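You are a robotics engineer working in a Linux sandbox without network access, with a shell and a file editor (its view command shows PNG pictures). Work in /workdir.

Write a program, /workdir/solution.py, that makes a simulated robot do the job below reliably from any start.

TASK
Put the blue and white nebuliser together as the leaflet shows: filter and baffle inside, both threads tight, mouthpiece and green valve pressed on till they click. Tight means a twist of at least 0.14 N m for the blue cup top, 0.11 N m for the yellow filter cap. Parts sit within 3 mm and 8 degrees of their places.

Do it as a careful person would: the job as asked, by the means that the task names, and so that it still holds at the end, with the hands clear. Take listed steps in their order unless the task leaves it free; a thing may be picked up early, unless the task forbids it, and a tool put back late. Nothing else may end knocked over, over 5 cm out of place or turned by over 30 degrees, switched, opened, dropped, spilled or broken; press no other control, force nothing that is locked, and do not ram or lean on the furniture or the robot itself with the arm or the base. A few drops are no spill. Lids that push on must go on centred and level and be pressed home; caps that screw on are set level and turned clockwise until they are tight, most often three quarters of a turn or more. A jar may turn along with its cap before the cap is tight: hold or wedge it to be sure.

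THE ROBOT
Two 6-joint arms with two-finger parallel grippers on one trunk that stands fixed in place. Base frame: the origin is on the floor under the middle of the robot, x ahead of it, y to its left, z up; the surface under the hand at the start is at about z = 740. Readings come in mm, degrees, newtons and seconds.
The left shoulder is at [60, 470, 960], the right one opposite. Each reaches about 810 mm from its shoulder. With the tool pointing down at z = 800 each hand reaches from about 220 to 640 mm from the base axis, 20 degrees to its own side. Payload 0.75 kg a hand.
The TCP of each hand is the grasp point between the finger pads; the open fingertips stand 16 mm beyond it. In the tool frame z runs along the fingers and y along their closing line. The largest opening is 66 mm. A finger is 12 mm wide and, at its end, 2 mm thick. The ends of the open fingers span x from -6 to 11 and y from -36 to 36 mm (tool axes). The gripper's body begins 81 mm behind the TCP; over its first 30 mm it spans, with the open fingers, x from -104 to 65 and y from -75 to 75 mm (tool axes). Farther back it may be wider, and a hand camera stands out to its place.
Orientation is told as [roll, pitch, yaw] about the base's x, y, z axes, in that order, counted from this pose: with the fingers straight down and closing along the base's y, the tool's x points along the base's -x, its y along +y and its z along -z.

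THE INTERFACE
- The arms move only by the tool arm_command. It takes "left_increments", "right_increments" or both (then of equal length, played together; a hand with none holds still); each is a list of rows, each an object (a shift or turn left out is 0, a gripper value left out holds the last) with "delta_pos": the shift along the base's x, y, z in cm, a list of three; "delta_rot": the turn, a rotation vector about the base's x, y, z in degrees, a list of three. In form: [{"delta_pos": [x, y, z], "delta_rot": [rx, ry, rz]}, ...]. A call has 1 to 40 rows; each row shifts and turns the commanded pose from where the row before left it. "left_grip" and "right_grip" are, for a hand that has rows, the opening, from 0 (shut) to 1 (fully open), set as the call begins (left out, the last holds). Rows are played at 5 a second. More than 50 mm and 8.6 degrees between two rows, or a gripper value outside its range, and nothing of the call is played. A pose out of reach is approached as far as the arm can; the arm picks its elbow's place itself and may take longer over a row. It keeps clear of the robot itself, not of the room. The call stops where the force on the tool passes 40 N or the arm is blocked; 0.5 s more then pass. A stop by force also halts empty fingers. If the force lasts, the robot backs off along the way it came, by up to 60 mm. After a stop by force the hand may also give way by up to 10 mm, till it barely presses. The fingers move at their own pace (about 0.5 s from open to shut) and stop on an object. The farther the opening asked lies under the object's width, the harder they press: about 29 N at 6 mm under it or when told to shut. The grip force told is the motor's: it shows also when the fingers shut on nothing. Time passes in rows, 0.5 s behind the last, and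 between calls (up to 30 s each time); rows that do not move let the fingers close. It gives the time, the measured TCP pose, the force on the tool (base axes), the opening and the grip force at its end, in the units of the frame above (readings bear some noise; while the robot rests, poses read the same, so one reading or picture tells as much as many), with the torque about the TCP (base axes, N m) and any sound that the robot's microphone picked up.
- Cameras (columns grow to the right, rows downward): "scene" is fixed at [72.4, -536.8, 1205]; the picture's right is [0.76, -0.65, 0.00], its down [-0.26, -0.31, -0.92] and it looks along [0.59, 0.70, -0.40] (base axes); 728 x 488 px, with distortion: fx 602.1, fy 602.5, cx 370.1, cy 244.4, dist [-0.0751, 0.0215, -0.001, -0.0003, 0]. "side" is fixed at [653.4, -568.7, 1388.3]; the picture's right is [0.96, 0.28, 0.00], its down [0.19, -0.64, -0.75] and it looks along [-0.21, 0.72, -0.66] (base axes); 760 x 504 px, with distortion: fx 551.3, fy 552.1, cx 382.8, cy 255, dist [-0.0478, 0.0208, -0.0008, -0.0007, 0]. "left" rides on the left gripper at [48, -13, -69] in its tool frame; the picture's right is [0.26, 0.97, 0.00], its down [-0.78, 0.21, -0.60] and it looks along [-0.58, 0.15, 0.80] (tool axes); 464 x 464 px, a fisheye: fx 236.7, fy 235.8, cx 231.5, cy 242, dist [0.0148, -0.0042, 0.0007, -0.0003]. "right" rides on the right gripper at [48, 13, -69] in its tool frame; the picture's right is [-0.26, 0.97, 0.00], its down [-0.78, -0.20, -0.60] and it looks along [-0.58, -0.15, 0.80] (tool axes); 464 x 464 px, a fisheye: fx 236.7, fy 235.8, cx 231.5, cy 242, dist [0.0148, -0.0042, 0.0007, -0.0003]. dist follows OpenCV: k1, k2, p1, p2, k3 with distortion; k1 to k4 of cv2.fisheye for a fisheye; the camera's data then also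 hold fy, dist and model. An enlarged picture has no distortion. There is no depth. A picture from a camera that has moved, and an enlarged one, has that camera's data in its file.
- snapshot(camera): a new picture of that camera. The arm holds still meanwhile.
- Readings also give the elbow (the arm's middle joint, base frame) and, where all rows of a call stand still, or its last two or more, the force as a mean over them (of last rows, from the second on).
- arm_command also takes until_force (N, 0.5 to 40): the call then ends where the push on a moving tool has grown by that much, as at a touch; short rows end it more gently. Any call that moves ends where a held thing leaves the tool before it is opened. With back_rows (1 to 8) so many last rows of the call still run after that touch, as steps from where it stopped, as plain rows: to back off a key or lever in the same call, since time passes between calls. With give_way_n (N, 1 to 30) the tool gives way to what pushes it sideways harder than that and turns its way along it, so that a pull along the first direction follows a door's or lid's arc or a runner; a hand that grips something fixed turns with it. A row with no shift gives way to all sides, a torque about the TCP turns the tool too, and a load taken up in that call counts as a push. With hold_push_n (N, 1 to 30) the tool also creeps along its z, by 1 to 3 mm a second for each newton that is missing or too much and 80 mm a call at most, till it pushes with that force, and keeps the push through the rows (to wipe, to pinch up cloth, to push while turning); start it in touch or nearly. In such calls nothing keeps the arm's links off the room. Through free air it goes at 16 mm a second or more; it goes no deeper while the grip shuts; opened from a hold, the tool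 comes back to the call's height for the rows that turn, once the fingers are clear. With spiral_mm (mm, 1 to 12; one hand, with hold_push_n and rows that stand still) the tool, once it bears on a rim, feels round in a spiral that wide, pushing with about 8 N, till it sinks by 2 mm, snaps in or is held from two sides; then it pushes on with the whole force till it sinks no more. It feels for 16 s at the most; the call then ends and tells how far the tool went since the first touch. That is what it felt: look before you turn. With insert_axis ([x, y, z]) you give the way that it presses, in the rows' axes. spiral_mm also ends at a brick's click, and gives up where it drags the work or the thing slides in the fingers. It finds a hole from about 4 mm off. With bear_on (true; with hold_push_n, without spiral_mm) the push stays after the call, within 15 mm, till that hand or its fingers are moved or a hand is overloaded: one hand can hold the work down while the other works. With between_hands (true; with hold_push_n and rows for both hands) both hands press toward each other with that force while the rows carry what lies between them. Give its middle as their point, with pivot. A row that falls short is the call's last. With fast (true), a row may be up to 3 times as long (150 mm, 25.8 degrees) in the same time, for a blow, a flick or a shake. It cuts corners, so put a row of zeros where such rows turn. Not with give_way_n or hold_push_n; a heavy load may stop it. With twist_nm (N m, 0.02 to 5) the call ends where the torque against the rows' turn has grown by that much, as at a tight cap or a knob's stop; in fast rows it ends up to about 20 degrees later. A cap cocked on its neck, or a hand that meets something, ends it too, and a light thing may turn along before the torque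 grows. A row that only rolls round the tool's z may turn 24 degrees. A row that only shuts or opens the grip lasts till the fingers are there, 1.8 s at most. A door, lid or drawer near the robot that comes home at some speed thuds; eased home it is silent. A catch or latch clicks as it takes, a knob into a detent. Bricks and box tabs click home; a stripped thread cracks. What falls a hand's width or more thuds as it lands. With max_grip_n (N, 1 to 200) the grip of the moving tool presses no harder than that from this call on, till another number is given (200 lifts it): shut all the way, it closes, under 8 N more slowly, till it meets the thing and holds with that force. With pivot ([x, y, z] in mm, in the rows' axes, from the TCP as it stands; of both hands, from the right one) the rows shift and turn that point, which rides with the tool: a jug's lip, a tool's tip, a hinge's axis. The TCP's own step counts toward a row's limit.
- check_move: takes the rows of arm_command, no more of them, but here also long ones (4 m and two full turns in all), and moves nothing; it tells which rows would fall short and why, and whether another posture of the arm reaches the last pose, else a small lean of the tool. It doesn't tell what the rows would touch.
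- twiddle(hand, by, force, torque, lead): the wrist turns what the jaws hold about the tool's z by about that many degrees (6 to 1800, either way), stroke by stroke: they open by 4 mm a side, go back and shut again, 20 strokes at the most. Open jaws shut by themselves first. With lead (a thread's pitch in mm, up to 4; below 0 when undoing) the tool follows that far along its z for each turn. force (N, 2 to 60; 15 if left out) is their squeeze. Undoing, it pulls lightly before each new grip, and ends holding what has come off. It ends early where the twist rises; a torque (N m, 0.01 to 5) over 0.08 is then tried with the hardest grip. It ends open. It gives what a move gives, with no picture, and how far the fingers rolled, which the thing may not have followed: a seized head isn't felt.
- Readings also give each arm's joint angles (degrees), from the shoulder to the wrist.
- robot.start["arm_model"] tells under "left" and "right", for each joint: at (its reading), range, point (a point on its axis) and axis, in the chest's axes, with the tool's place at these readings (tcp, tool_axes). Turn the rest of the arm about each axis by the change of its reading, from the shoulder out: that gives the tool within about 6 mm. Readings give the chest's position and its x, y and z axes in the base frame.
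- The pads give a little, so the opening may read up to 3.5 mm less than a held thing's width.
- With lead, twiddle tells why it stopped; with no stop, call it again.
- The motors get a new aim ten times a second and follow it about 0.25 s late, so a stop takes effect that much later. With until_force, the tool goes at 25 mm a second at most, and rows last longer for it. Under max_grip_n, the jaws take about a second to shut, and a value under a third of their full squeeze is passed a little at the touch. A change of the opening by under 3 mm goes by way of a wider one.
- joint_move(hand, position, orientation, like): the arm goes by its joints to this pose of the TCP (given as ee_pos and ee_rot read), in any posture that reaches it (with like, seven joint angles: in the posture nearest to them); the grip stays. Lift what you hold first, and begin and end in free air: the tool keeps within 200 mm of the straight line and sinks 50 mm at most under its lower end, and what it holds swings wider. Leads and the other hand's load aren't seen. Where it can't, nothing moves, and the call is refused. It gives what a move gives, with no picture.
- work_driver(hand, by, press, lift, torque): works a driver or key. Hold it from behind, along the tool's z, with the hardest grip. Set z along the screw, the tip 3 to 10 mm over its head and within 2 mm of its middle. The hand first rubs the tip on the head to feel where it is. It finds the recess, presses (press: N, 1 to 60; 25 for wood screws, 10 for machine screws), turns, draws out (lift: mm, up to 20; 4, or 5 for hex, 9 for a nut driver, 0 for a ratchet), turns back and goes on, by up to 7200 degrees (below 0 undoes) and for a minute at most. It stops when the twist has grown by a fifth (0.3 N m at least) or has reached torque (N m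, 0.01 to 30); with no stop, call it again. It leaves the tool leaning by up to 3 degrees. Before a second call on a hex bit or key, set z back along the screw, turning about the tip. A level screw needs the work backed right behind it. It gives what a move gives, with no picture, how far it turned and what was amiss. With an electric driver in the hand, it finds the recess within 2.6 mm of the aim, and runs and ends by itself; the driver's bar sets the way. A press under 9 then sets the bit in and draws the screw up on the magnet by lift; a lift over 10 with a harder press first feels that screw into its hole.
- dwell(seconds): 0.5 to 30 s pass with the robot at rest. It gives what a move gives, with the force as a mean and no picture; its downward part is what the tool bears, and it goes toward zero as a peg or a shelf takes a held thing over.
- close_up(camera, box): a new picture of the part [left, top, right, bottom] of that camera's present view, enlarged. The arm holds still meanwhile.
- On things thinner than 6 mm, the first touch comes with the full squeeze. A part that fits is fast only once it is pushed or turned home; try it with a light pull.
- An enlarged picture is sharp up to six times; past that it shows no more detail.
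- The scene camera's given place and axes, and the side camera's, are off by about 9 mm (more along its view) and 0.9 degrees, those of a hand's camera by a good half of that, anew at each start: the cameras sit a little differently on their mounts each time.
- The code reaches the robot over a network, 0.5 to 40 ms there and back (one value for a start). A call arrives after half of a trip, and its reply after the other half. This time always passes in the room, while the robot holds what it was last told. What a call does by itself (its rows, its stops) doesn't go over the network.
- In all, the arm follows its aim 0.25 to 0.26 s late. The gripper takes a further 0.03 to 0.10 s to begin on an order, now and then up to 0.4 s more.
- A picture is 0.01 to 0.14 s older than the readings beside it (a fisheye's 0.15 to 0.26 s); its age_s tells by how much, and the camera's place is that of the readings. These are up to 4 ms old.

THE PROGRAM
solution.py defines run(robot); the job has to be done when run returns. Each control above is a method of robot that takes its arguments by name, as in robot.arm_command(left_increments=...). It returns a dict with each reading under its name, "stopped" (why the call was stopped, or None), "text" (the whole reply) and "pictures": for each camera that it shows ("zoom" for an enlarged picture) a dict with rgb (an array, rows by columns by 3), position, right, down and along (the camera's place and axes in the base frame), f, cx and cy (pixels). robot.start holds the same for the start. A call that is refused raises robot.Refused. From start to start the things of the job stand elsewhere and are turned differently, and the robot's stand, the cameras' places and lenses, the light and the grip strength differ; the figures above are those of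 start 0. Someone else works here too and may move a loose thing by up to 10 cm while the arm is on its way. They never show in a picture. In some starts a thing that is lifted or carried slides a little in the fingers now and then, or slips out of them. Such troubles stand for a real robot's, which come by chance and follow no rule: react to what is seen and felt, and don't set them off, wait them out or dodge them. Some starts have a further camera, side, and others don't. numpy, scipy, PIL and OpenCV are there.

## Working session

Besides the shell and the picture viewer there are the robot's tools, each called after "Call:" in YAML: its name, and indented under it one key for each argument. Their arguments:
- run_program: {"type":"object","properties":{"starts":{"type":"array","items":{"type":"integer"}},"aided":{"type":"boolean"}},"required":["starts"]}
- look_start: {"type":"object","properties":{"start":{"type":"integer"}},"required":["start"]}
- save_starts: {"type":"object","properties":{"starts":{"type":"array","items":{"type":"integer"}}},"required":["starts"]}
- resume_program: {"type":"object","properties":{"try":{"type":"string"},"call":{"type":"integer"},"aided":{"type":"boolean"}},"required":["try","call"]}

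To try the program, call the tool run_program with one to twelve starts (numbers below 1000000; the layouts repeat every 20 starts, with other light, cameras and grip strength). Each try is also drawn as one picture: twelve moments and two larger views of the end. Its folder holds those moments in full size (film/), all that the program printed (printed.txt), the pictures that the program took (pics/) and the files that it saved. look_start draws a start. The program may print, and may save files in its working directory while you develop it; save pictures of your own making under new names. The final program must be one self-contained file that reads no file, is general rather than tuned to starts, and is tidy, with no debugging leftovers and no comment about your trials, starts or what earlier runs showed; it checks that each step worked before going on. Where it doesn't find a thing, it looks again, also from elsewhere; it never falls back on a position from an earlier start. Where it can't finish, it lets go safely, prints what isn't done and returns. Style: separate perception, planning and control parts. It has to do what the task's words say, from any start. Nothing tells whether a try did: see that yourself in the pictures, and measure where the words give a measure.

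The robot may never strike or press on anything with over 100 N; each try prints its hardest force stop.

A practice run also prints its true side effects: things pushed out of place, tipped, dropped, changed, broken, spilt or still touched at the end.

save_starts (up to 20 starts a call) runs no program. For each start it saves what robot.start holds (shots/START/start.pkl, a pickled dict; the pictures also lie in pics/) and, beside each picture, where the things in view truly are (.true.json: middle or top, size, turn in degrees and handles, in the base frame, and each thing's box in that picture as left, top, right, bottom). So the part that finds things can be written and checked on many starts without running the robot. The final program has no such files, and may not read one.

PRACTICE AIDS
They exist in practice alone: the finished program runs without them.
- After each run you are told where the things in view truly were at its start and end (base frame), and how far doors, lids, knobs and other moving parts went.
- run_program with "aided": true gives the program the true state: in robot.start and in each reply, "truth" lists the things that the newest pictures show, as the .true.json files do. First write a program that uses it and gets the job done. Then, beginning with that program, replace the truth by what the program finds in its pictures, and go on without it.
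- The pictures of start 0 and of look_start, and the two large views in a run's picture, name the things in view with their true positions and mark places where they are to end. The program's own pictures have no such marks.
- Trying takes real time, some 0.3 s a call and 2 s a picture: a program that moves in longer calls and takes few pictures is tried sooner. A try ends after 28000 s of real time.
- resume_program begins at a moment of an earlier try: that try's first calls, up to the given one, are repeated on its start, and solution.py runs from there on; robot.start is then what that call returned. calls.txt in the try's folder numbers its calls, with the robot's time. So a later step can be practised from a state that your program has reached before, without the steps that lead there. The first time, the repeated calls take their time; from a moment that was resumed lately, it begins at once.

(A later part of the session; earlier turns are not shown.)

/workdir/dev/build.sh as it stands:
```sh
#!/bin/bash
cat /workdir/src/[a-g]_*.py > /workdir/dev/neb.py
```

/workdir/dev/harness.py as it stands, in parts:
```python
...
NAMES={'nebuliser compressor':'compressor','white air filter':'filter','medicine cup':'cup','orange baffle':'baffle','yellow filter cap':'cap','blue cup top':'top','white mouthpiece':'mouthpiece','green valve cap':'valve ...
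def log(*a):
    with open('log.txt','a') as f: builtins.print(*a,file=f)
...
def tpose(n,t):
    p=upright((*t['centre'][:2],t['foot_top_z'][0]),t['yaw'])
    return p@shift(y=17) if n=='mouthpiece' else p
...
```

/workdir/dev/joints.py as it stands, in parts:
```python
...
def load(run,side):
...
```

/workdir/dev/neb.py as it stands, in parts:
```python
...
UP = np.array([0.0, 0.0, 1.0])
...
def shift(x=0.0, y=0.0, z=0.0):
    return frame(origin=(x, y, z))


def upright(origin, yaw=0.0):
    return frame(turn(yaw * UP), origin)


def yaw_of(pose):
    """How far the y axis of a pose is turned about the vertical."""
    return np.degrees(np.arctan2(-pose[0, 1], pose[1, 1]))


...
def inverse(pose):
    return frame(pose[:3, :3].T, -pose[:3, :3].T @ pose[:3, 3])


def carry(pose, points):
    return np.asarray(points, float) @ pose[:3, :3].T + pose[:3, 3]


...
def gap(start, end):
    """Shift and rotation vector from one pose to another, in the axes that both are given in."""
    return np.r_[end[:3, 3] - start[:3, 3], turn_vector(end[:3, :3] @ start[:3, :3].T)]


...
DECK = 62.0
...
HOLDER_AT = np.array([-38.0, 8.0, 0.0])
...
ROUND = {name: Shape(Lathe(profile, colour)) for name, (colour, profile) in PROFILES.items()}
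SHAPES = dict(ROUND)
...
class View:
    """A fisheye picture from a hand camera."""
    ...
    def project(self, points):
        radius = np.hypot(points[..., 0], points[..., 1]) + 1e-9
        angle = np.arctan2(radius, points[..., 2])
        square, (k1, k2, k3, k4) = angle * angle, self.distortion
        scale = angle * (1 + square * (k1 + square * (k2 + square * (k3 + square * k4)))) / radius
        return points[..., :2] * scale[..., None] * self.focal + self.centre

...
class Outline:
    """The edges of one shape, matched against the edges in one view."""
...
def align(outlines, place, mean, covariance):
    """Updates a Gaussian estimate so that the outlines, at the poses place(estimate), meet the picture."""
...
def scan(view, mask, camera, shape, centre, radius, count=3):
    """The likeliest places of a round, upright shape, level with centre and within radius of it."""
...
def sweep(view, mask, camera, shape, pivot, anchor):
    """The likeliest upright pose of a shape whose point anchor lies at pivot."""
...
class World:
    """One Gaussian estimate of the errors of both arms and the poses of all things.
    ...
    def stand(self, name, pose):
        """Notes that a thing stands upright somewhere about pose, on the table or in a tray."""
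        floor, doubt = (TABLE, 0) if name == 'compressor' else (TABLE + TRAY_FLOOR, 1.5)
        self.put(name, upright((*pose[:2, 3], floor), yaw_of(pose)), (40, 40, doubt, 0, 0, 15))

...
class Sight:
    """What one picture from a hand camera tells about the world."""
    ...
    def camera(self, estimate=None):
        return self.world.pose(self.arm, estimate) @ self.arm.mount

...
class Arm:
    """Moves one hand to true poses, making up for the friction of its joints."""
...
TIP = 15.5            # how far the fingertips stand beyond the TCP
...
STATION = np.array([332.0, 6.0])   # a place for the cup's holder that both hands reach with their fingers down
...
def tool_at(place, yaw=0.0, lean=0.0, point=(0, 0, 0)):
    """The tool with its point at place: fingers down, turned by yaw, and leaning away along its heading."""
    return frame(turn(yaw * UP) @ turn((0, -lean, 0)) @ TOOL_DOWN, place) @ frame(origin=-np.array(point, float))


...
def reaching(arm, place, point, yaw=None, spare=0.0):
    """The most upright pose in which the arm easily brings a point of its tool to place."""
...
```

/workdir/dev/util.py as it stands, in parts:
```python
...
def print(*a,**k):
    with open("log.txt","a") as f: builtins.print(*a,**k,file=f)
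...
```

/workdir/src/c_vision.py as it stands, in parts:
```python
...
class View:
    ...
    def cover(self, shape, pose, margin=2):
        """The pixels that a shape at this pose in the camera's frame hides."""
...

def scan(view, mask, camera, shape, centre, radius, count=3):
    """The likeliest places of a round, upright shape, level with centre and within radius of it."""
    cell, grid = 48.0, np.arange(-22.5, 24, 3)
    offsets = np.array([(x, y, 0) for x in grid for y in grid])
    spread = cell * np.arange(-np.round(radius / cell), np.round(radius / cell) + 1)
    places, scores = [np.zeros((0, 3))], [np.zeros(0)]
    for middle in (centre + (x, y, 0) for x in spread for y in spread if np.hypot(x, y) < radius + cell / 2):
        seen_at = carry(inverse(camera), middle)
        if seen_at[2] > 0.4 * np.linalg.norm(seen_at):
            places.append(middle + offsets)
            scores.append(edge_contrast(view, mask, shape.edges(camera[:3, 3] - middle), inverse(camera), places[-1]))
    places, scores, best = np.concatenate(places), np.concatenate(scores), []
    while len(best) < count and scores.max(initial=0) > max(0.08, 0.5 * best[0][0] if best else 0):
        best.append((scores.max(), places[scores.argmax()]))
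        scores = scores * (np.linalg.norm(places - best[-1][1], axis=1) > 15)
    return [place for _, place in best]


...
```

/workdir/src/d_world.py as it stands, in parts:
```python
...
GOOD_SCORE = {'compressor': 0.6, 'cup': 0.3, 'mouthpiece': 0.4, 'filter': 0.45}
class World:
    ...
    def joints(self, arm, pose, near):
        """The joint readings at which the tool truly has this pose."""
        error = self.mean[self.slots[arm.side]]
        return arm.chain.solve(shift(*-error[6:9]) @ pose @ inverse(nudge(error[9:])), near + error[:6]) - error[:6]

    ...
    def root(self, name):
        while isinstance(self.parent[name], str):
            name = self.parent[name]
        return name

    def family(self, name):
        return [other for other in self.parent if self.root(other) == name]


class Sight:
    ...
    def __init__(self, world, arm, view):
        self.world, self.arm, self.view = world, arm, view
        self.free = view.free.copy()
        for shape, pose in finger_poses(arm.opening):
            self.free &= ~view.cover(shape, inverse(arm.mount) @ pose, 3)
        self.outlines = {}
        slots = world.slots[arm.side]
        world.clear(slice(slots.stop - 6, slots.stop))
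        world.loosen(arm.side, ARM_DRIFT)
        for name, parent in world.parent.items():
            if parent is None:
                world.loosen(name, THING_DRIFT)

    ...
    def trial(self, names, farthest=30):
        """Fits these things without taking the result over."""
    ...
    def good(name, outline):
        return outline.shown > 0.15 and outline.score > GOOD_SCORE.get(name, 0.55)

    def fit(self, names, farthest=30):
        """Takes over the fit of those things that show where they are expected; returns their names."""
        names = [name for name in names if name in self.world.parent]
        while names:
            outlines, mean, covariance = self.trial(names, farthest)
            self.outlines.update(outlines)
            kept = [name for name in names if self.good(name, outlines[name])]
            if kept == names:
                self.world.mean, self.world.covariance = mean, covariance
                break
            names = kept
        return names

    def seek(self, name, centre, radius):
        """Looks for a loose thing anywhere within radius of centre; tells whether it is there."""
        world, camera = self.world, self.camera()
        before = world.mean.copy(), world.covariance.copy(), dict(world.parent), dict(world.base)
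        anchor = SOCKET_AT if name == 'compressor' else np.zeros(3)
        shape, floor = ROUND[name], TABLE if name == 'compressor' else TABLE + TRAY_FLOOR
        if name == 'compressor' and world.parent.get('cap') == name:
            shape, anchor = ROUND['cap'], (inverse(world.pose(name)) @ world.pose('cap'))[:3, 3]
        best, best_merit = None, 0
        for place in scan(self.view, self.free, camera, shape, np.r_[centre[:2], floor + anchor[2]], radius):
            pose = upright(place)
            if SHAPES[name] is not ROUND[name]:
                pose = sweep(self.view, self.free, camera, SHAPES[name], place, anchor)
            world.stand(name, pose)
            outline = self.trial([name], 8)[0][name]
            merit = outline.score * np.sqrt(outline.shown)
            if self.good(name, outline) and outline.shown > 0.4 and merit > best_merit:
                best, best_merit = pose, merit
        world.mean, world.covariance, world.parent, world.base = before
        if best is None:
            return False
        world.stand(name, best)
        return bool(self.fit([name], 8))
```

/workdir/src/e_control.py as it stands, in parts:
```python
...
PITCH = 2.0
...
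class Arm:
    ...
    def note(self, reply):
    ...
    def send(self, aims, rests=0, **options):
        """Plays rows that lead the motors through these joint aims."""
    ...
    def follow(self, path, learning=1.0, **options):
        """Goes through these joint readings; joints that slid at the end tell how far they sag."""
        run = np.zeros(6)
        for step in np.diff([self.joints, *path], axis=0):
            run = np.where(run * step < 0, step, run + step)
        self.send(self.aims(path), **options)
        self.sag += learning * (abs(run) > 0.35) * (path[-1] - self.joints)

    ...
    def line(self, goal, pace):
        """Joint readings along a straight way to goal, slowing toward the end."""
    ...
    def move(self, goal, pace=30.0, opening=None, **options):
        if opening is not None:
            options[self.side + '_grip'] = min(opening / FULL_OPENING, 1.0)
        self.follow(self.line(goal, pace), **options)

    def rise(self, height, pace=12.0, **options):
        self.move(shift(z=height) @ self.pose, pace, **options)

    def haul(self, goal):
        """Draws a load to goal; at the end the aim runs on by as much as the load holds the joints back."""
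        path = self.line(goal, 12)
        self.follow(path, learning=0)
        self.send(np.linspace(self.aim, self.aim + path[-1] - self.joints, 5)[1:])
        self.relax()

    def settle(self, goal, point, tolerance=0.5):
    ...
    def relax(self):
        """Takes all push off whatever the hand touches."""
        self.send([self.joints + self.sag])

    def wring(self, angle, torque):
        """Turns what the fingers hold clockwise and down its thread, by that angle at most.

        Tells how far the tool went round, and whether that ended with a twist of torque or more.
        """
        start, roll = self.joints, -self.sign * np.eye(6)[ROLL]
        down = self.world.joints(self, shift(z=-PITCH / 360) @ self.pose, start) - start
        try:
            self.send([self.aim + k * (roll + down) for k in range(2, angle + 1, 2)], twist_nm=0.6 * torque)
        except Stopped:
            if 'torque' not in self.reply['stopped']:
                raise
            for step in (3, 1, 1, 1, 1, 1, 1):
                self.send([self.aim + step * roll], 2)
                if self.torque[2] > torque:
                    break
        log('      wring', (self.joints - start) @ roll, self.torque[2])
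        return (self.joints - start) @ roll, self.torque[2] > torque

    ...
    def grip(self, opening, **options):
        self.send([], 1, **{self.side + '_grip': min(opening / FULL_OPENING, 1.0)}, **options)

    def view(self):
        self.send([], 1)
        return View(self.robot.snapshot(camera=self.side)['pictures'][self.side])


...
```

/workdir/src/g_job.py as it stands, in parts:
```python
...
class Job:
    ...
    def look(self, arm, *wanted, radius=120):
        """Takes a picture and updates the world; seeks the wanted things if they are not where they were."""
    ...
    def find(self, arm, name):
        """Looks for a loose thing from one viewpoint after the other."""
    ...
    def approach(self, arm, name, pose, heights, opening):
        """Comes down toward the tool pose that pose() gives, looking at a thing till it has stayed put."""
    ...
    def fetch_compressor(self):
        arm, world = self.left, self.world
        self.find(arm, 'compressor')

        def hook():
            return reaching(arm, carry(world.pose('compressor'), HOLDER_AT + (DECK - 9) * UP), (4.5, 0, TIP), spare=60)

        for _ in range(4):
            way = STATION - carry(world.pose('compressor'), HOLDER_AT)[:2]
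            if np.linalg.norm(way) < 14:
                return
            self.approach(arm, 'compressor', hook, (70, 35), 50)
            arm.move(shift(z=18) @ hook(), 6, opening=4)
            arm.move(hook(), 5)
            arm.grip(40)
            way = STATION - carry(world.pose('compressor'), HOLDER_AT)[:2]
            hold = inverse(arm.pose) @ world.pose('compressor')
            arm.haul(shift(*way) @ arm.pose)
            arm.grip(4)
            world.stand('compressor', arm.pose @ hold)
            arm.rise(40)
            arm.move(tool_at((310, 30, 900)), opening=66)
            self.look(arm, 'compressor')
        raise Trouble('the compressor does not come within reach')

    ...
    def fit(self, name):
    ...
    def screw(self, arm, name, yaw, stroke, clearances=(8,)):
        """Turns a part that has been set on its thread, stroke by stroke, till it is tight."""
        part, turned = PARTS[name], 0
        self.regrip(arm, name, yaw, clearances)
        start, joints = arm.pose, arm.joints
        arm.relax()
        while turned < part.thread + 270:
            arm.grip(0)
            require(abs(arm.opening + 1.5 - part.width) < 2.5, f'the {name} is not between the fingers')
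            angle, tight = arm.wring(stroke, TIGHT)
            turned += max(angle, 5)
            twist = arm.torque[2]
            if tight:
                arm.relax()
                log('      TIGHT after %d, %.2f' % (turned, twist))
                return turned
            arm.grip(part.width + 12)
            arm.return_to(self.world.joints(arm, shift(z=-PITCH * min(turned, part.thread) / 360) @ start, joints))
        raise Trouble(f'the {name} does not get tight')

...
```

```bash
cd /workdir; cat > /tmp/lean.py <<'E'
import sys,pickle,json,glob; sys.path.insert(0,'dev')
from neb import *
for s in range(20):
    st=pickle.load(open('shots/%d/start.pkl'%s,'rb'))
    T={}
    for f in glob.glob('shots/%d/pics/*.true.json'%s):
        j=json.load(open(f)); j=j if isinstance(j,list) else j.get('things',j)
        for t in j: T[t['name']]=t
    c=T['nebuliser compressor']; P=upright((*c['centre'][:2],740),c['yaw'])
    class R: start=st
    W=World(('left','right')); a=Arm(R,'left',W)
    h=carry(P,HOLDER_AT+53*UP)
    out=[]
    for sp in (60,20,0):
        p=reaching(a,h,(4.5,0,TIP),spare=sp); out.append(np.degrees(np.arccos(-p[2,2])))
    print(s,np.round(h),c['yaw'],np.round(out),np.round(a.chain.points[1]), sorted(T) if s==0 else '')
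E
python3 /tmp/lean.py; for r in runs/034_start* runs/035_start*; do echo $r; grep -A3 -m1 "'left_grip': 0.61" $r/log.txt | cut -c1-130; done
```

```text
0 [537.   4. 793.] -98.0 [28. 28. 26.] [ 60. 470. 960.] ['air filter tray', 'blue cup top', 'green valve cap', 'medicine cup', 'nebuliser compressor', 'nebuliser parts tray', 'orange baffle', 'white air filter', 'white mouthpiece', 'yellow filter cap']
1 [510.  15. 793.] -66.0 [22. 20. 20.] [ 60. 470. 960.] 
2 [565.   8. 793.] -105.0 [34. 32. 32.] [ 60. 470. 960.] 
3 [531.  31. 793.] -87.0 [22. 20. 20.] [ 60. 470. 960.] 
4 [546.  18. 793.] -104.0 [28. 26. 26.] [ 60. 470. 960.] 
5 [554.   4. 793.] -107.0 [32. 30. 30.] [ 60. 470. 960.] 
6 [566.   2. 793.] -81.0 [34. 34. 34.] [ 60. 470. 960.] 
7 [544.  26. 793.] -97.0 [26. 24. 24.] [ 60. 470. 960.] 
8 [536.  12. 793.] -79.0 [26. 26. 24.] [ 60. 470. 960.] 
9 [565.   4. 793.] -115.0 [34. 32. 32.] [ 60. 470. 960.] 
10 [570.   5. 793.] -95.0 [36. 34. 34.] [ 60. 470. 960.] 
11 [543.   4. 793.] -82.0 [30. 28. 28.] [ 60. 470. 960.] 
12 [533.  29. 793.] -83.0 [24. 22. 22.] [ 60. 470. 960.] 
13 [554.  -1. 793.] -88.0 [32. 32. 32.] [ 60. 470. 960.] 
14 [548.  21. 793.] -92.0 [28. 26. 26.] [ 60. 470. 960.] 
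15 [525.  32. 793.] -91.0 [20. 20. 18.] [ 60. 470. 960.] 
16 [528.  35. 793.] -92.0 [22. 20. 20.] [ 60. 470. 960.] 
17 [533.   3. 793.] -97.0 [28. 26. 26.] [ 60. 470. 960.] 
18 [525.  23. 793.] -82.0 [22. 22. 20.] [ 60. 470. 960.] 
19 [561.  17. 793.] -95.0 [30. 30. 30.] [ 60. 470. 960.] 
runs/034_start0
  #26 33.5 l 1 [537.2, 6.8, 808.6] [0.0, -28.5, -42.0] F [-0.9, 0.9, 7.7] T [0.13, 0.08, -0.05] w 15.2 0.0 {'left_grip': 0.61} 
  #27 38.3 l 21 [351.2, 24.7, 812.3] [0.5, -29.6, -38.8] F [8.6, -3.0, -4.4] T [0.1, -0.08, 0.33] w 19.2 0.0  
  #28 39.6 l 4 [330.4, 14.2, 813.0] [1.0, -29.7, -41.9] F [5.7, 0.5, -2.1] T [0.1, 0.04, 0.28] w 20.4 0.0  
  #29 40.3 l 1 [330.4, 14.0, 813.2] [1.3, -29.8, -42.1] F [1.2, -1.6, -4.6] T [-0.18, -0.05, -0.08] w 20.4 0.0  
runs/034_start1
  #26 33.2 l 1 [508.3, 14.3, 806.7] [4.7, -20.2, -51.2] F [-1.3, 1.5, 5.3] T [-0.01, -0.04, -0.03] w 12.3 0.0 {'left_grip': 0.61} 
  #27 37.4 l 18 [353.9, 22.0, 810.7] [4.8, -21.4, -48.5] F [9.3, -5.4, -4.1] T [0.12, -0.01, 0.27] w 17.4 0.1  
  #28 38.7 l 4 [346.1, 20.4, 811.3] [4.7, -21.4, -50.2] F [8.3, 0.6, -2.4] T [0.17, 0.1, 0.32] w 18.3 0.1  
  #29 39.4 l 1 [345.0, 19.7, 811.4] [4.8, -21.4, -50.4] F [1.1, -2.2, -4.3] T [0.0, -0.05, 0.0] w 18.6 0.1  
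runs/034_start4
  #26 33.9 l 1 [544.4, 21.2, 815.6] [-0.7, -28.0, -42.2] F [-0.2, 0.4, 7.1] T [0.03, 0.02, 0.02] w 18.5 0.1 {'left_grip': 0.61} 
  #27 38.7 l 21 [358.3, 20.4, 818.7] [-0.2, -28.2, -38.0] F [9.2, -3.1, -2.5] T [0.04, 0.01, 0.18] w 23.2 0.0  
  #28 40.0 l 4 [342.3, 15.2, 819.2] [-0.1, -28.4, -40.4] F [10.3, 1.5, 3.0] T [0.11, -0.1, 0.36] w 23.5 0.1  
  #29 41.0 l 2 [341.9, 15.3, 818.9] [-0.1, -28.2, -40.4] F [0.0, 1.3, -5.7] T [-0.02, -0.18, 0.03] w 23.5 0.0  
runs/034_start5
  #26 33.3 l 1 [554.7, 8.6, 809.5] [0.0, -31.9, -43.5] F [-2.3, 2.2, 7.1] T [0.1, -0.04, 0.04] w 18.8 0.0 {'left_grip': 0.61} 
  #27 38.5 l 23 [359.6, 29.4, 814.6] [2.0, -33.4, -38.9] F [9.4, -2.5, -2.2] T [-0.19, 0.02, 0.24] w 22.6 0.1  
  #28 39.8 l 4 [339.2, 19.8, 815.0] [2.3, -33.1, -42.5] F [10.8, 0.1, -0.4] T [-0.02, -0.27, 0.35] w 22.9 0.1  
  #29 40.5 l 1 [339.3, 19.3, 814.9] [2.3, -33.1, -42.5] F [2.1, -1.8, -3.6] T [-0.1, 0.15, -0.11] w 22.9 0.1  
runs/035_start10
  #26 34.3 l 1 [564.9, 2.7, 814.1] [2.6, -36.1, -45.7] F [-2.4, 1.1, 7.8] T [0.15, 0.06, 0.03] w 19.9 0.2 {'left_grip': 0.61} 
  #27 39.7 l 24 [354.3, 22.5, 817.9] [2.1, -37.1, -42.4] F [8.7, -3.4, -1.5] T [-0.18, -0.03, 0.11] w 23.4 0.0  
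  #28 41.3 l 4 [328.6, 7.6, 818.9] [2.9, -37.0, -46.3] F [6.9, 1.6, 2.5] T [0.04, -0.16, 0.28] w 24.1 0.0  
  #29 42.0 l 1 [328.6, 7.7, 818.8] [2.8, -36.8, -46.4] F [1.2, -3.6, 1.3] T [0.11, -0.17, 0.12] w 24.1 0.0  
runs/035_start11
  #26 34.0 l 1 [543.4, 8.9, 807.0] [1.9, -29.4, -45.2] F [-0.5, -0.8, 8.7] T [0.02, 0.13, 0.05] w 16.1 0.0 {'left_grip': 0.61} 
  #27 38.8 l 21 [355.6, 31.2, 812.0] [3.8, -31.1, -42.9] F [8.7, -4.3, -2.5] T [0.14, 0.04, 0.17] w 22.4 0.0  
  #28 40.2 l 4 [338.0, 22.7, 812.3] [3.7, -30.7, -44.2] F [6.1, 1.1, -0.7] T [0.05, -0.27, 0.23] w 22.8 0.1  
  #29 40.9 l 1 [332.2, 18.4, 812.3] [3.6, -30.8, -45.0] F [-0.2, -3.5, 0.2] T [0.0, -0.08, 0.07] w 22.8 0.0  
runs/035_start12
  #26 33.1 l 1 [531.8, 28.2, 814.9] [-0.9, -24.0, -42.7] F [-0.5, 1.3, 5.4] T [0.03, 0.11, 0.05] w 14.4 0.1 {'left_grip': 0.61} 
  #27 37.6 l 20 [363.3, 16.6, 819.4] [-1.8, -24.8, -38.5] F [10.6, -3.9, -1.0] T [0.1, -0.01, 0.22] w 23.4 0.0  
  #28 39.0 l 4 [338.1, 4.8, 819.8] [-1.5, -23.8, -41.4] F [9.2, 1.3, 0.9] T [-0.12, -0.14, 0.19] w 23.5 0.0  
  #29 39.7 l 1 [338.2, 5.3, 819.7] [-1.5, -23.7, -41.4] F [-0.8, 1.8, -1.9] T [0.22, -0.08, 0.05] w 23.5 0.1  
runs/035_start13
  #26 33.7 l 1 [551.3, 1.1, 811.4] [2.0, -31.5, -46.4] F [-2.9, 3.5, 5.7] T [0.03, 0.06, 0.01] w 16.0 0.1 {'left_grip': 0.61} 
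  #27 38.7 l 22 [333.4, 3.7, 820.6] [1.7, -33.0, -46.5] F [1.7, -3.3, -2.5] T [0.03, 0.05, 0.04] w 39.8 0.1  
  #28 40.0 l 4 [330.9, 6.8, 817.4] [1.9, -32.7, -46.5] F [1.3, -2.9, -1.4] T [-0.05, -0.01, -0.05] w 39.8 0.0  
  #29 40.9 l 1 [331.6, 5.3, 819.1] [1.6, -33.0, -46.2] F [0.8, 0.1, -1.4] T [0.07, 0.02, 0.03] w 39.8 0.0  
runs/035_start14
  #26 33.1 l 1 [547.7, 23.0, 812.7] [-0.2, -26.8, -43.4] F [0.5, 0.3, 5.7] T [0.01, 0.13, 0.01] w 17.2 0.0 {'left_grip': 0.61} 
  #27 37.9 l 21 [351.7, 17.2, 811.9] [-0.6, -26.5, -40.2] F [7.6, -4.4, -6.2] T [0.11, -0.06, 0.24] w 18.0 0.1  
  #28 39.2 l 4 [331.7, 6.3, 813.2] [0.0, -26.5, -42.8] F [8.2, -3.7, -5.9] T [0.03, -0.14, 0.21] w 20.0 0.1  
  #29 40.0 l 1 [331.8, 6.5, 813.3] [-0.1, -26.5, -42.8] F [2.0, -3.6, -4.0] T [0.04, 0.02, -0.03] w 20.2 0.1  
runs/035_start15
  #26 33.4 l 1 [523.5, 30.4, 808.0] [4.6, -19.9, -46.8] F [-1.8, 2.7, 5.7] T [-0.01, -0.05, -0.02] w 14.4 0.1 {'left_grip': 0.61} 
  #27 37.8 l 19 [360.1, 26.9, 811.3] [5.0, -21.4, -45.1] F [9.3, -3.6, -4.6] T [0.1, -0.03, 0.22] w 18.6 0.0  
  #28 39.1 l 4 [345.2, 22.8, 813.2] [5.1, -21.7, -47.5] F [8.7, -1.3, -1.7] T [0.19, 0.03, 0.26] w 21.3 0.0  
  #29 39.9 l 1 [343.8, 21.8, 813.4] [5.0, -21.7, -47.6] F [-1.5, 0.3, -3.2] T [-0.09, -0.17, 0.05] w 21.6 0.1  
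runs/035_start8
  #26 34.0 l 1 [537.8, 18.0, 808.5] [0.4, -25.9, -44.3] F [-0.9, 0.5, 6.3] T [0.03, 0.01, 0.02] w 16.0 0.1 {'left_grip': 0.61} 
  #27 38.8 l 21 [356.1, 27.9, 812.2] [2.2, -27.0, -41.4] F [9.4, -2.4, -2.5] T [0.09, -0.09, 0.16] w 22.1 0.1  
  #28 40.2 l 4 [344.4, 24.9, 812.7] [2.2, -26.7, -41.3] F [10.4, 2.3, 0.9] T [-0.19, -0.37, 0.37] w 22.4 0.1  
  #29 41.1 l 2 [340.1, 22.3, 813.2] [2.2, -26.5, -41.7] F [-2.2, 0.9, -0.9] T [0.06, 0.18, 0.06] w 22.7 0.0  
runs/035_start9
  #30 39.3 l 1 [510.5, -3.2, 815.5] [-1.1, -26.0, -45.5] F [-2.8, 3.1, 5.4] T [-0.02, -0.02, 0.07] w 18.2 0.0 {'left_grip': 0.61} 
  #31 43.5 l 18 [348.0, 17.5, 816.6] [-0.7, -26.3, -43.3] F [8.8, -4.7, -3.4] T [0.09, -0.07, 0.16] w 20.2 0.2  
  #32 44.8 l 4 [340.1, 14.6, 817.1] [-0.3, -25.9, -44.3] F [5.9, 4.2, -4.6] T [0.13, -0.17, 0.02] w 21.4 0.1  
  #33 45.6 l 1 [339.2, 14.0, 817.2] [-0.4, -25.9, -44.5] F [0.5, -3.2, 0.3] T [0.15, -0.02, 0.1] w 21.8 0.1  
```

```bash
cd /workdir; cat > dev/off.py <<'E'
"""offline helpers: state at a look of an earlier run"""
import sys,pickle,glob,time; sys.path.insert(0,'/workdir/dev')
from harness import *
import harness
def state(run,n):
    L=pickle.load(open('/workdir/runs/%s/log.pkl'%run,'rb'))
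    cks=[pickle.load(open(f,'rb')) for f in glob.glob('/workdir/runs/%s/ck_*.pkl'%run)]
    job=max([c for c in cks if c[0]<n],key=lambda c:c[0])[1]
    side=L[n][1]['camera']; arm=getattr(job,side)
    k=n
    while 'left_ee_pos' not in L[k][2]: k-=1
    arm.note(L[k][2])
    T={}
    for _,_,r in L[:n+1]:
        for t in r.get('truth') or []:
            if t['name'] in NAMES: T[NAMES[t['name']]]=t
    return job,arm,View(L[n][2]['pictures'][side]),T
E
cat > /tmp/t.py <<'E'
import sys; sys.path.insert(0,'/workdir/dev')
from off import *
job,arm,v,T=state('035_start15',164)
S=Sight(job.world,arm,v); cam=S.camera()
print(tpose('mouthpiece',T['mouthpiece'])[:3,3])
c=carry(cam,(0,0,270)); c[2]=744
print(np.array(scan(v,S.free,cam,ROUND['mouthpiece'],c,260,8)))
p=scan(v,S.free,cam,ROUND['mouthpiece'],np.array([606,241,744.]),30,8); print(np.array(p))
for sh in (False,True):
  for q in p[:3]:
    pose=sweep(v,S.free,cam,SHAPES['mouthpiece'],q,np.zeros(3)); job.world.stand('mouthpiece',pose)
    o=Outline(v,SHAPES['mouthpiece'],S.free,8,shaded=sh)
    m,_=align([o],lambda e:[inverse(S.camera(e))@job.world.pose('mouthpiece',e)],job.world.mean,job.world.covariance)
    print(sh,q,yaw_of(pose),o.score,job.world.pose('mouthpiece',m)[:3,3])
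uv=v.project(carry(inverse(cam),[606,241,760]));print(uv)
x,y=uv.astype(int); cv2.imwrite('/tmp/a.png',cv2.resize(v.rgb[y-50:y+50,x-60:x+60,::-1],None,fx=7,fy=7,interpolation=cv2.INTER_CUBIC))
E
python3 /tmp/t.py
```

```text
[606.  241.4 744. ]
[[386.4  15.4 744. ]
 [383.4  36.4 744. ]
 [596.4 243.4 744. ]
 [371.4  18.4 744. ]
 [533.4 120.4 744. ]
 [770.4 102.4 744. ]
 [596.4 141.4 744. ]
 [506.4 126.4 744. ]]
[[595.5 242.5 744. ]
 [616.5 236.5 744. ]
 [592.5 182.5 744. ]
 [592.5 299.5 744. ]
 [589.5 197.5 744. ]
 [631.5 239.5 744. ]]
False [595.5 242.5 744. ] -112.00000000000001 0.2219525678410509 [599.6 241.7 744. ]
False [616.5 236.5 744. ] -87.99999999999999 0.563072456567406 [616.1 235.6 744.1]
False [592.5 182.5 744. ] -72.00000000000001 0.23632100039431764 [590.6 182.6 744. ]
True [595.5 242.5 744. ] -112.00000000000001 0.2798120342666716 [599.7 241.7 744.1]
True [616.5 236.5 744. ] -87.99999999999999 0.6504729485523693 [611.4 234.8 744. ]
True [592.5 182.5 744. ] -72.00000000000001 0.2585886820688559 [590.9 182.6 744.1]
[240.6 273.8]
```

View /tmp/a.png

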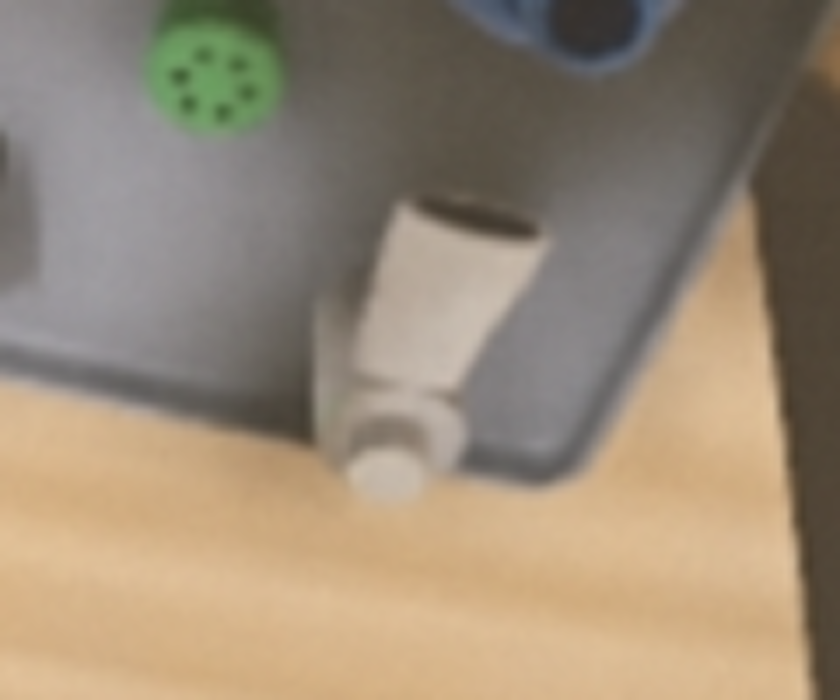

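```bash
cd /workdir; python3 - <<'E'
import re
def sub(f,a,b):
    s=open(f).read(); assert s.count(a)==1,(f,a,s.count(a)); open(f,'w').write(s.replace(a,b))
sub('src/c_vision.py',"def scan(view, mask, camera, shape, centre, radius, count=3):","def scan(view, mask, camera, shape, centre, radius, count=8):")
sub('src/c_vision.py',"0.5 * best[0][0] if best else 0","0.4 * best[0][0] if best else 0")
sub('src/d_world.py',"""        best, best_merit = None, 0
        for place in scan(self.view, self.free, camera, shape, np.r_[centre[:2], floor + anchor[2]], radius):
            pose = upright(place)
            if SHAPES[name] is not ROUND[name]:
                pose = sweep(self.view, self.free, camera, SHAPES[name], place, anchor)
            world.stand(name, pose)
            outline = self.trial([name], 8)[0][name]
            merit = outline.score * np.sqrt(outline.shown)
            if self.good(name, outline) and outline.shown > 0.4 and merit > best_merit:
                best, best_merit = pose, merit
""","""        mask = self.free.copy()
        for other in self.seen:
            if world.root(other) != name:
                mask &= ~self.view.cover(SHAPES[other], inverse(camera) @ world.pose(other))
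        best, best_merit = None, 0
        for place in scan(self.view, mask, camera, shape, np.r_[centre[:2], floor + anchor[2]], radius):
            if best_merit > 0.72 or (name != 'compressor' and world.occupied(place, name)):
                continue
            pose = upright(place)
            if SHAPES[name] is not ROUND[name]:
                pose = sweep(self.view, mask, camera, SHAPES[name], place, anchor)
            world.stand(name, pose)
            outline = self.trial([name], 8)[0][name]
            merit = outline.score * np.sqrt(outline.shown)
            log('        candidate', name, place, '%.2f %.2f' % (outline.shown, outline.score))
            if outline.score > GOOD_SCORE.get(name, 0.55) + 0.1 and outline.shown > 0.4 and merit > best_merit:
                best, best_merit = pose, merit
""")
sub('src/d_world.py',"""                self.world.mean, self.world.covariance = mean, covariance
""","""                self.world.mean, self.world.covariance = mean, covariance
                self.seen.update(names)
""")
sub('src/d_world.py',"        self.outlines = {}\n","        self.outlines, self.seen = {}, set()\n")
sub('src/d_world.py',"""    def family(self, name):""","""    def occupied(self, place, name):
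        \"\"\"Whether a part that stood at this place would run into the compressor.\"\"\"
        if 'compressor' not in self.parent:
            return False
        beyond = abs(carry(inverse(self.pose('compressor')), place)[:2]) - (62, 34.5)
        return np.linalg.norm(np.maximum(beyond, 0)) < 23 + 5

    def family(self, name):""")
sub('src/e_control.py','''        """Draws a load to goal; at the end the aim runs on by as much as the load holds the joints back."""
        path = self.line(goal, 12)
        self.follow(path, learning=0)
        self.send(np.linspace(self.aim, self.aim + path[-1] - self.joints, 5)[1:])
        self.relax()
''','''        """Draws a load over the table to goal; the aim runs on by as much as the load holds the joints back."""
        self.follow(self.line(goal, 12), learning=0)
        for _ in range(4):
            left = gap(self.pose, goal)[:2]
            if not 4 < np.linalg.norm(left) < 45:
                break
            lag = self.world.joints(self, shift(*left) @ self.pose, self.joints) - self.joints
            self.send(np.linspace(self.aim, self.aim + lag, 5)[1:])
        self.relax()
''')
sub('src/e_control.py',"""        down = self.world.joints(self, shift(z=-PITCH / 360) @ self.pose, start) - start
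        try:
            self.send([self.aim + k * (roll + down) for k in range(2, angle + 1, 2)], twist_nm=0.6 * torque)
""","""        down = self.world.joints(self, shift(z=-1) @ self.pose, start) - start
        try:
            self.send([self.aim + k * roll + (min(k / 4, 3) + k * PITCH / 360) * down for k in range(2, angle + 1, 2)],
                      twist_nm=0.6 * torque)
""")
sub('src/g_job.py',"""            return reaching(arm, carry(world.pose('compressor'), HOLDER_AT + (DECK - 9) * UP), (4.5, 0, TIP), spare=60)

        for _ in range(4):
            way = STATION - carry(world.pose('compressor'), HOLDER_AT)[:2]
            if np.linalg.norm(way) < 14:
                return
            self.approach(arm, 'compressor', hook, (70, 35), 50)
            arm.move(shift(z=18) @ hook(), 6, opening=4)
            arm.move(hook(), 5)
""","""            return reaching(arm, carry(world.pose('compressor'), HOLDER_AT + DECK * UP), (4.5, 0, 1.5), spare=20)

        for _ in range(6):
            way = STATION - carry(world.pose('compressor'), HOLDER_AT)[:2]
            if np.linalg.norm(way) < 17:
                return
            self.approach(arm, 'compressor', hook, (70, 35), 50)
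            arm.move(hook() @ shift(z=-24), 6, opening=2)
            arm.move(hook(), 5)
""")
sub('src/g_job.py',"""            arm.grip(4)
            world.stand('compressor', arm.pose @ hold)
            arm.rise(40)
            arm.move(tool_at((310, 30, 900)), opening=66)
            self.look(arm, 'compressor')
""","""            arm.grip(2)
            world.stand('compressor', arm.pose @ hold)
            arm.move(arm.pose @ shift(z=-45), 12)
            arm.move(tool_at((310, 30, 900)), opening=66)
            if 'compressor' not in self.look(arm, 'compressor'):
                self.find(arm, 'compressor')
""")
sub('src/g_job.py',"part.thread + 270:","part.thread + 540:")
E
sh dev/build.sh; cat > /tmp/t.py <<'E'
import sys; sys.path.insert(0,'/workdir/dev')
from off import *
neb.log=print
job,arm,v,T=state('035_start15',164)
S=Sight(job.world,arm,v); cam=S.camera(); print(S.fit(list(job.world.parent)))
for n in ('cup', 'baffle', 'top', 'valve','mouthpiece'):
    t=time.time(); print(n,S.seek(n,carry(cam,(0,0,270)),260),time.time()-t)
E
python3 /tmp/t.py; cat solution.py
```

```text
['compressor']
        candidate cup [596.4 141.4 744. ] 1.00 0.59
        candidate cup [509.4 234.4 744. ] 1.00 0.28
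        candidate cup [614.4 138.4 744. ] 1.00 0.24
        candidate cup [482.4 126.4 744. ] 0.99 0.22
        candidate cup [485.4 225.4 744. ] 1.00 0.26
        candidate cup [569.4 192.4 744. ] 1.00 0.26
        candidate cup [767.4  99.4 744. ] 1.00 0.19
        candidate cup [536.4 120.4 744. ] 0.51 0.14
cup True 1.2931814193725586
        candidate baffle [512.4 147.4 744. ] 1.00 0.87
baffle True 1.289808988571167
        candidate top [518.4 240.4 744. ] 1.00 0.82
top True 0.8456113338470459
        candidate valve [557.4 192.4 744. ] 1.00 0.88
valve True 0.5377376079559326
        candidate mouthpiece [596.4 243.4 744. ] 1.00 0.22
        candidate mouthpiece [770.4 102.4 744. ] 1.00 0.44
        candidate mouthpiece [617.4 237.4 744. ] 1.00 0.56
        candidate mouthpiece [593.4 183.4 744. ] 0.90 0.25
        candidate mouthpiece [383.4 156.4 744. ] 1.00 0.13
        candidate mouthpiece [788.4 102.4 744. ] 1.00 0.44
        candidate mouthpiece [806.4  99.4 744. ] 1.00 0.35
        candidate mouthpiece [578.4 180.4 744. ] 0.91 0.25
mouthpiece True 9.213364839553833
import sys; sys.path.insert(0,'/workdir/dev')
from harness import *
def run(robot): launch(robot)
```

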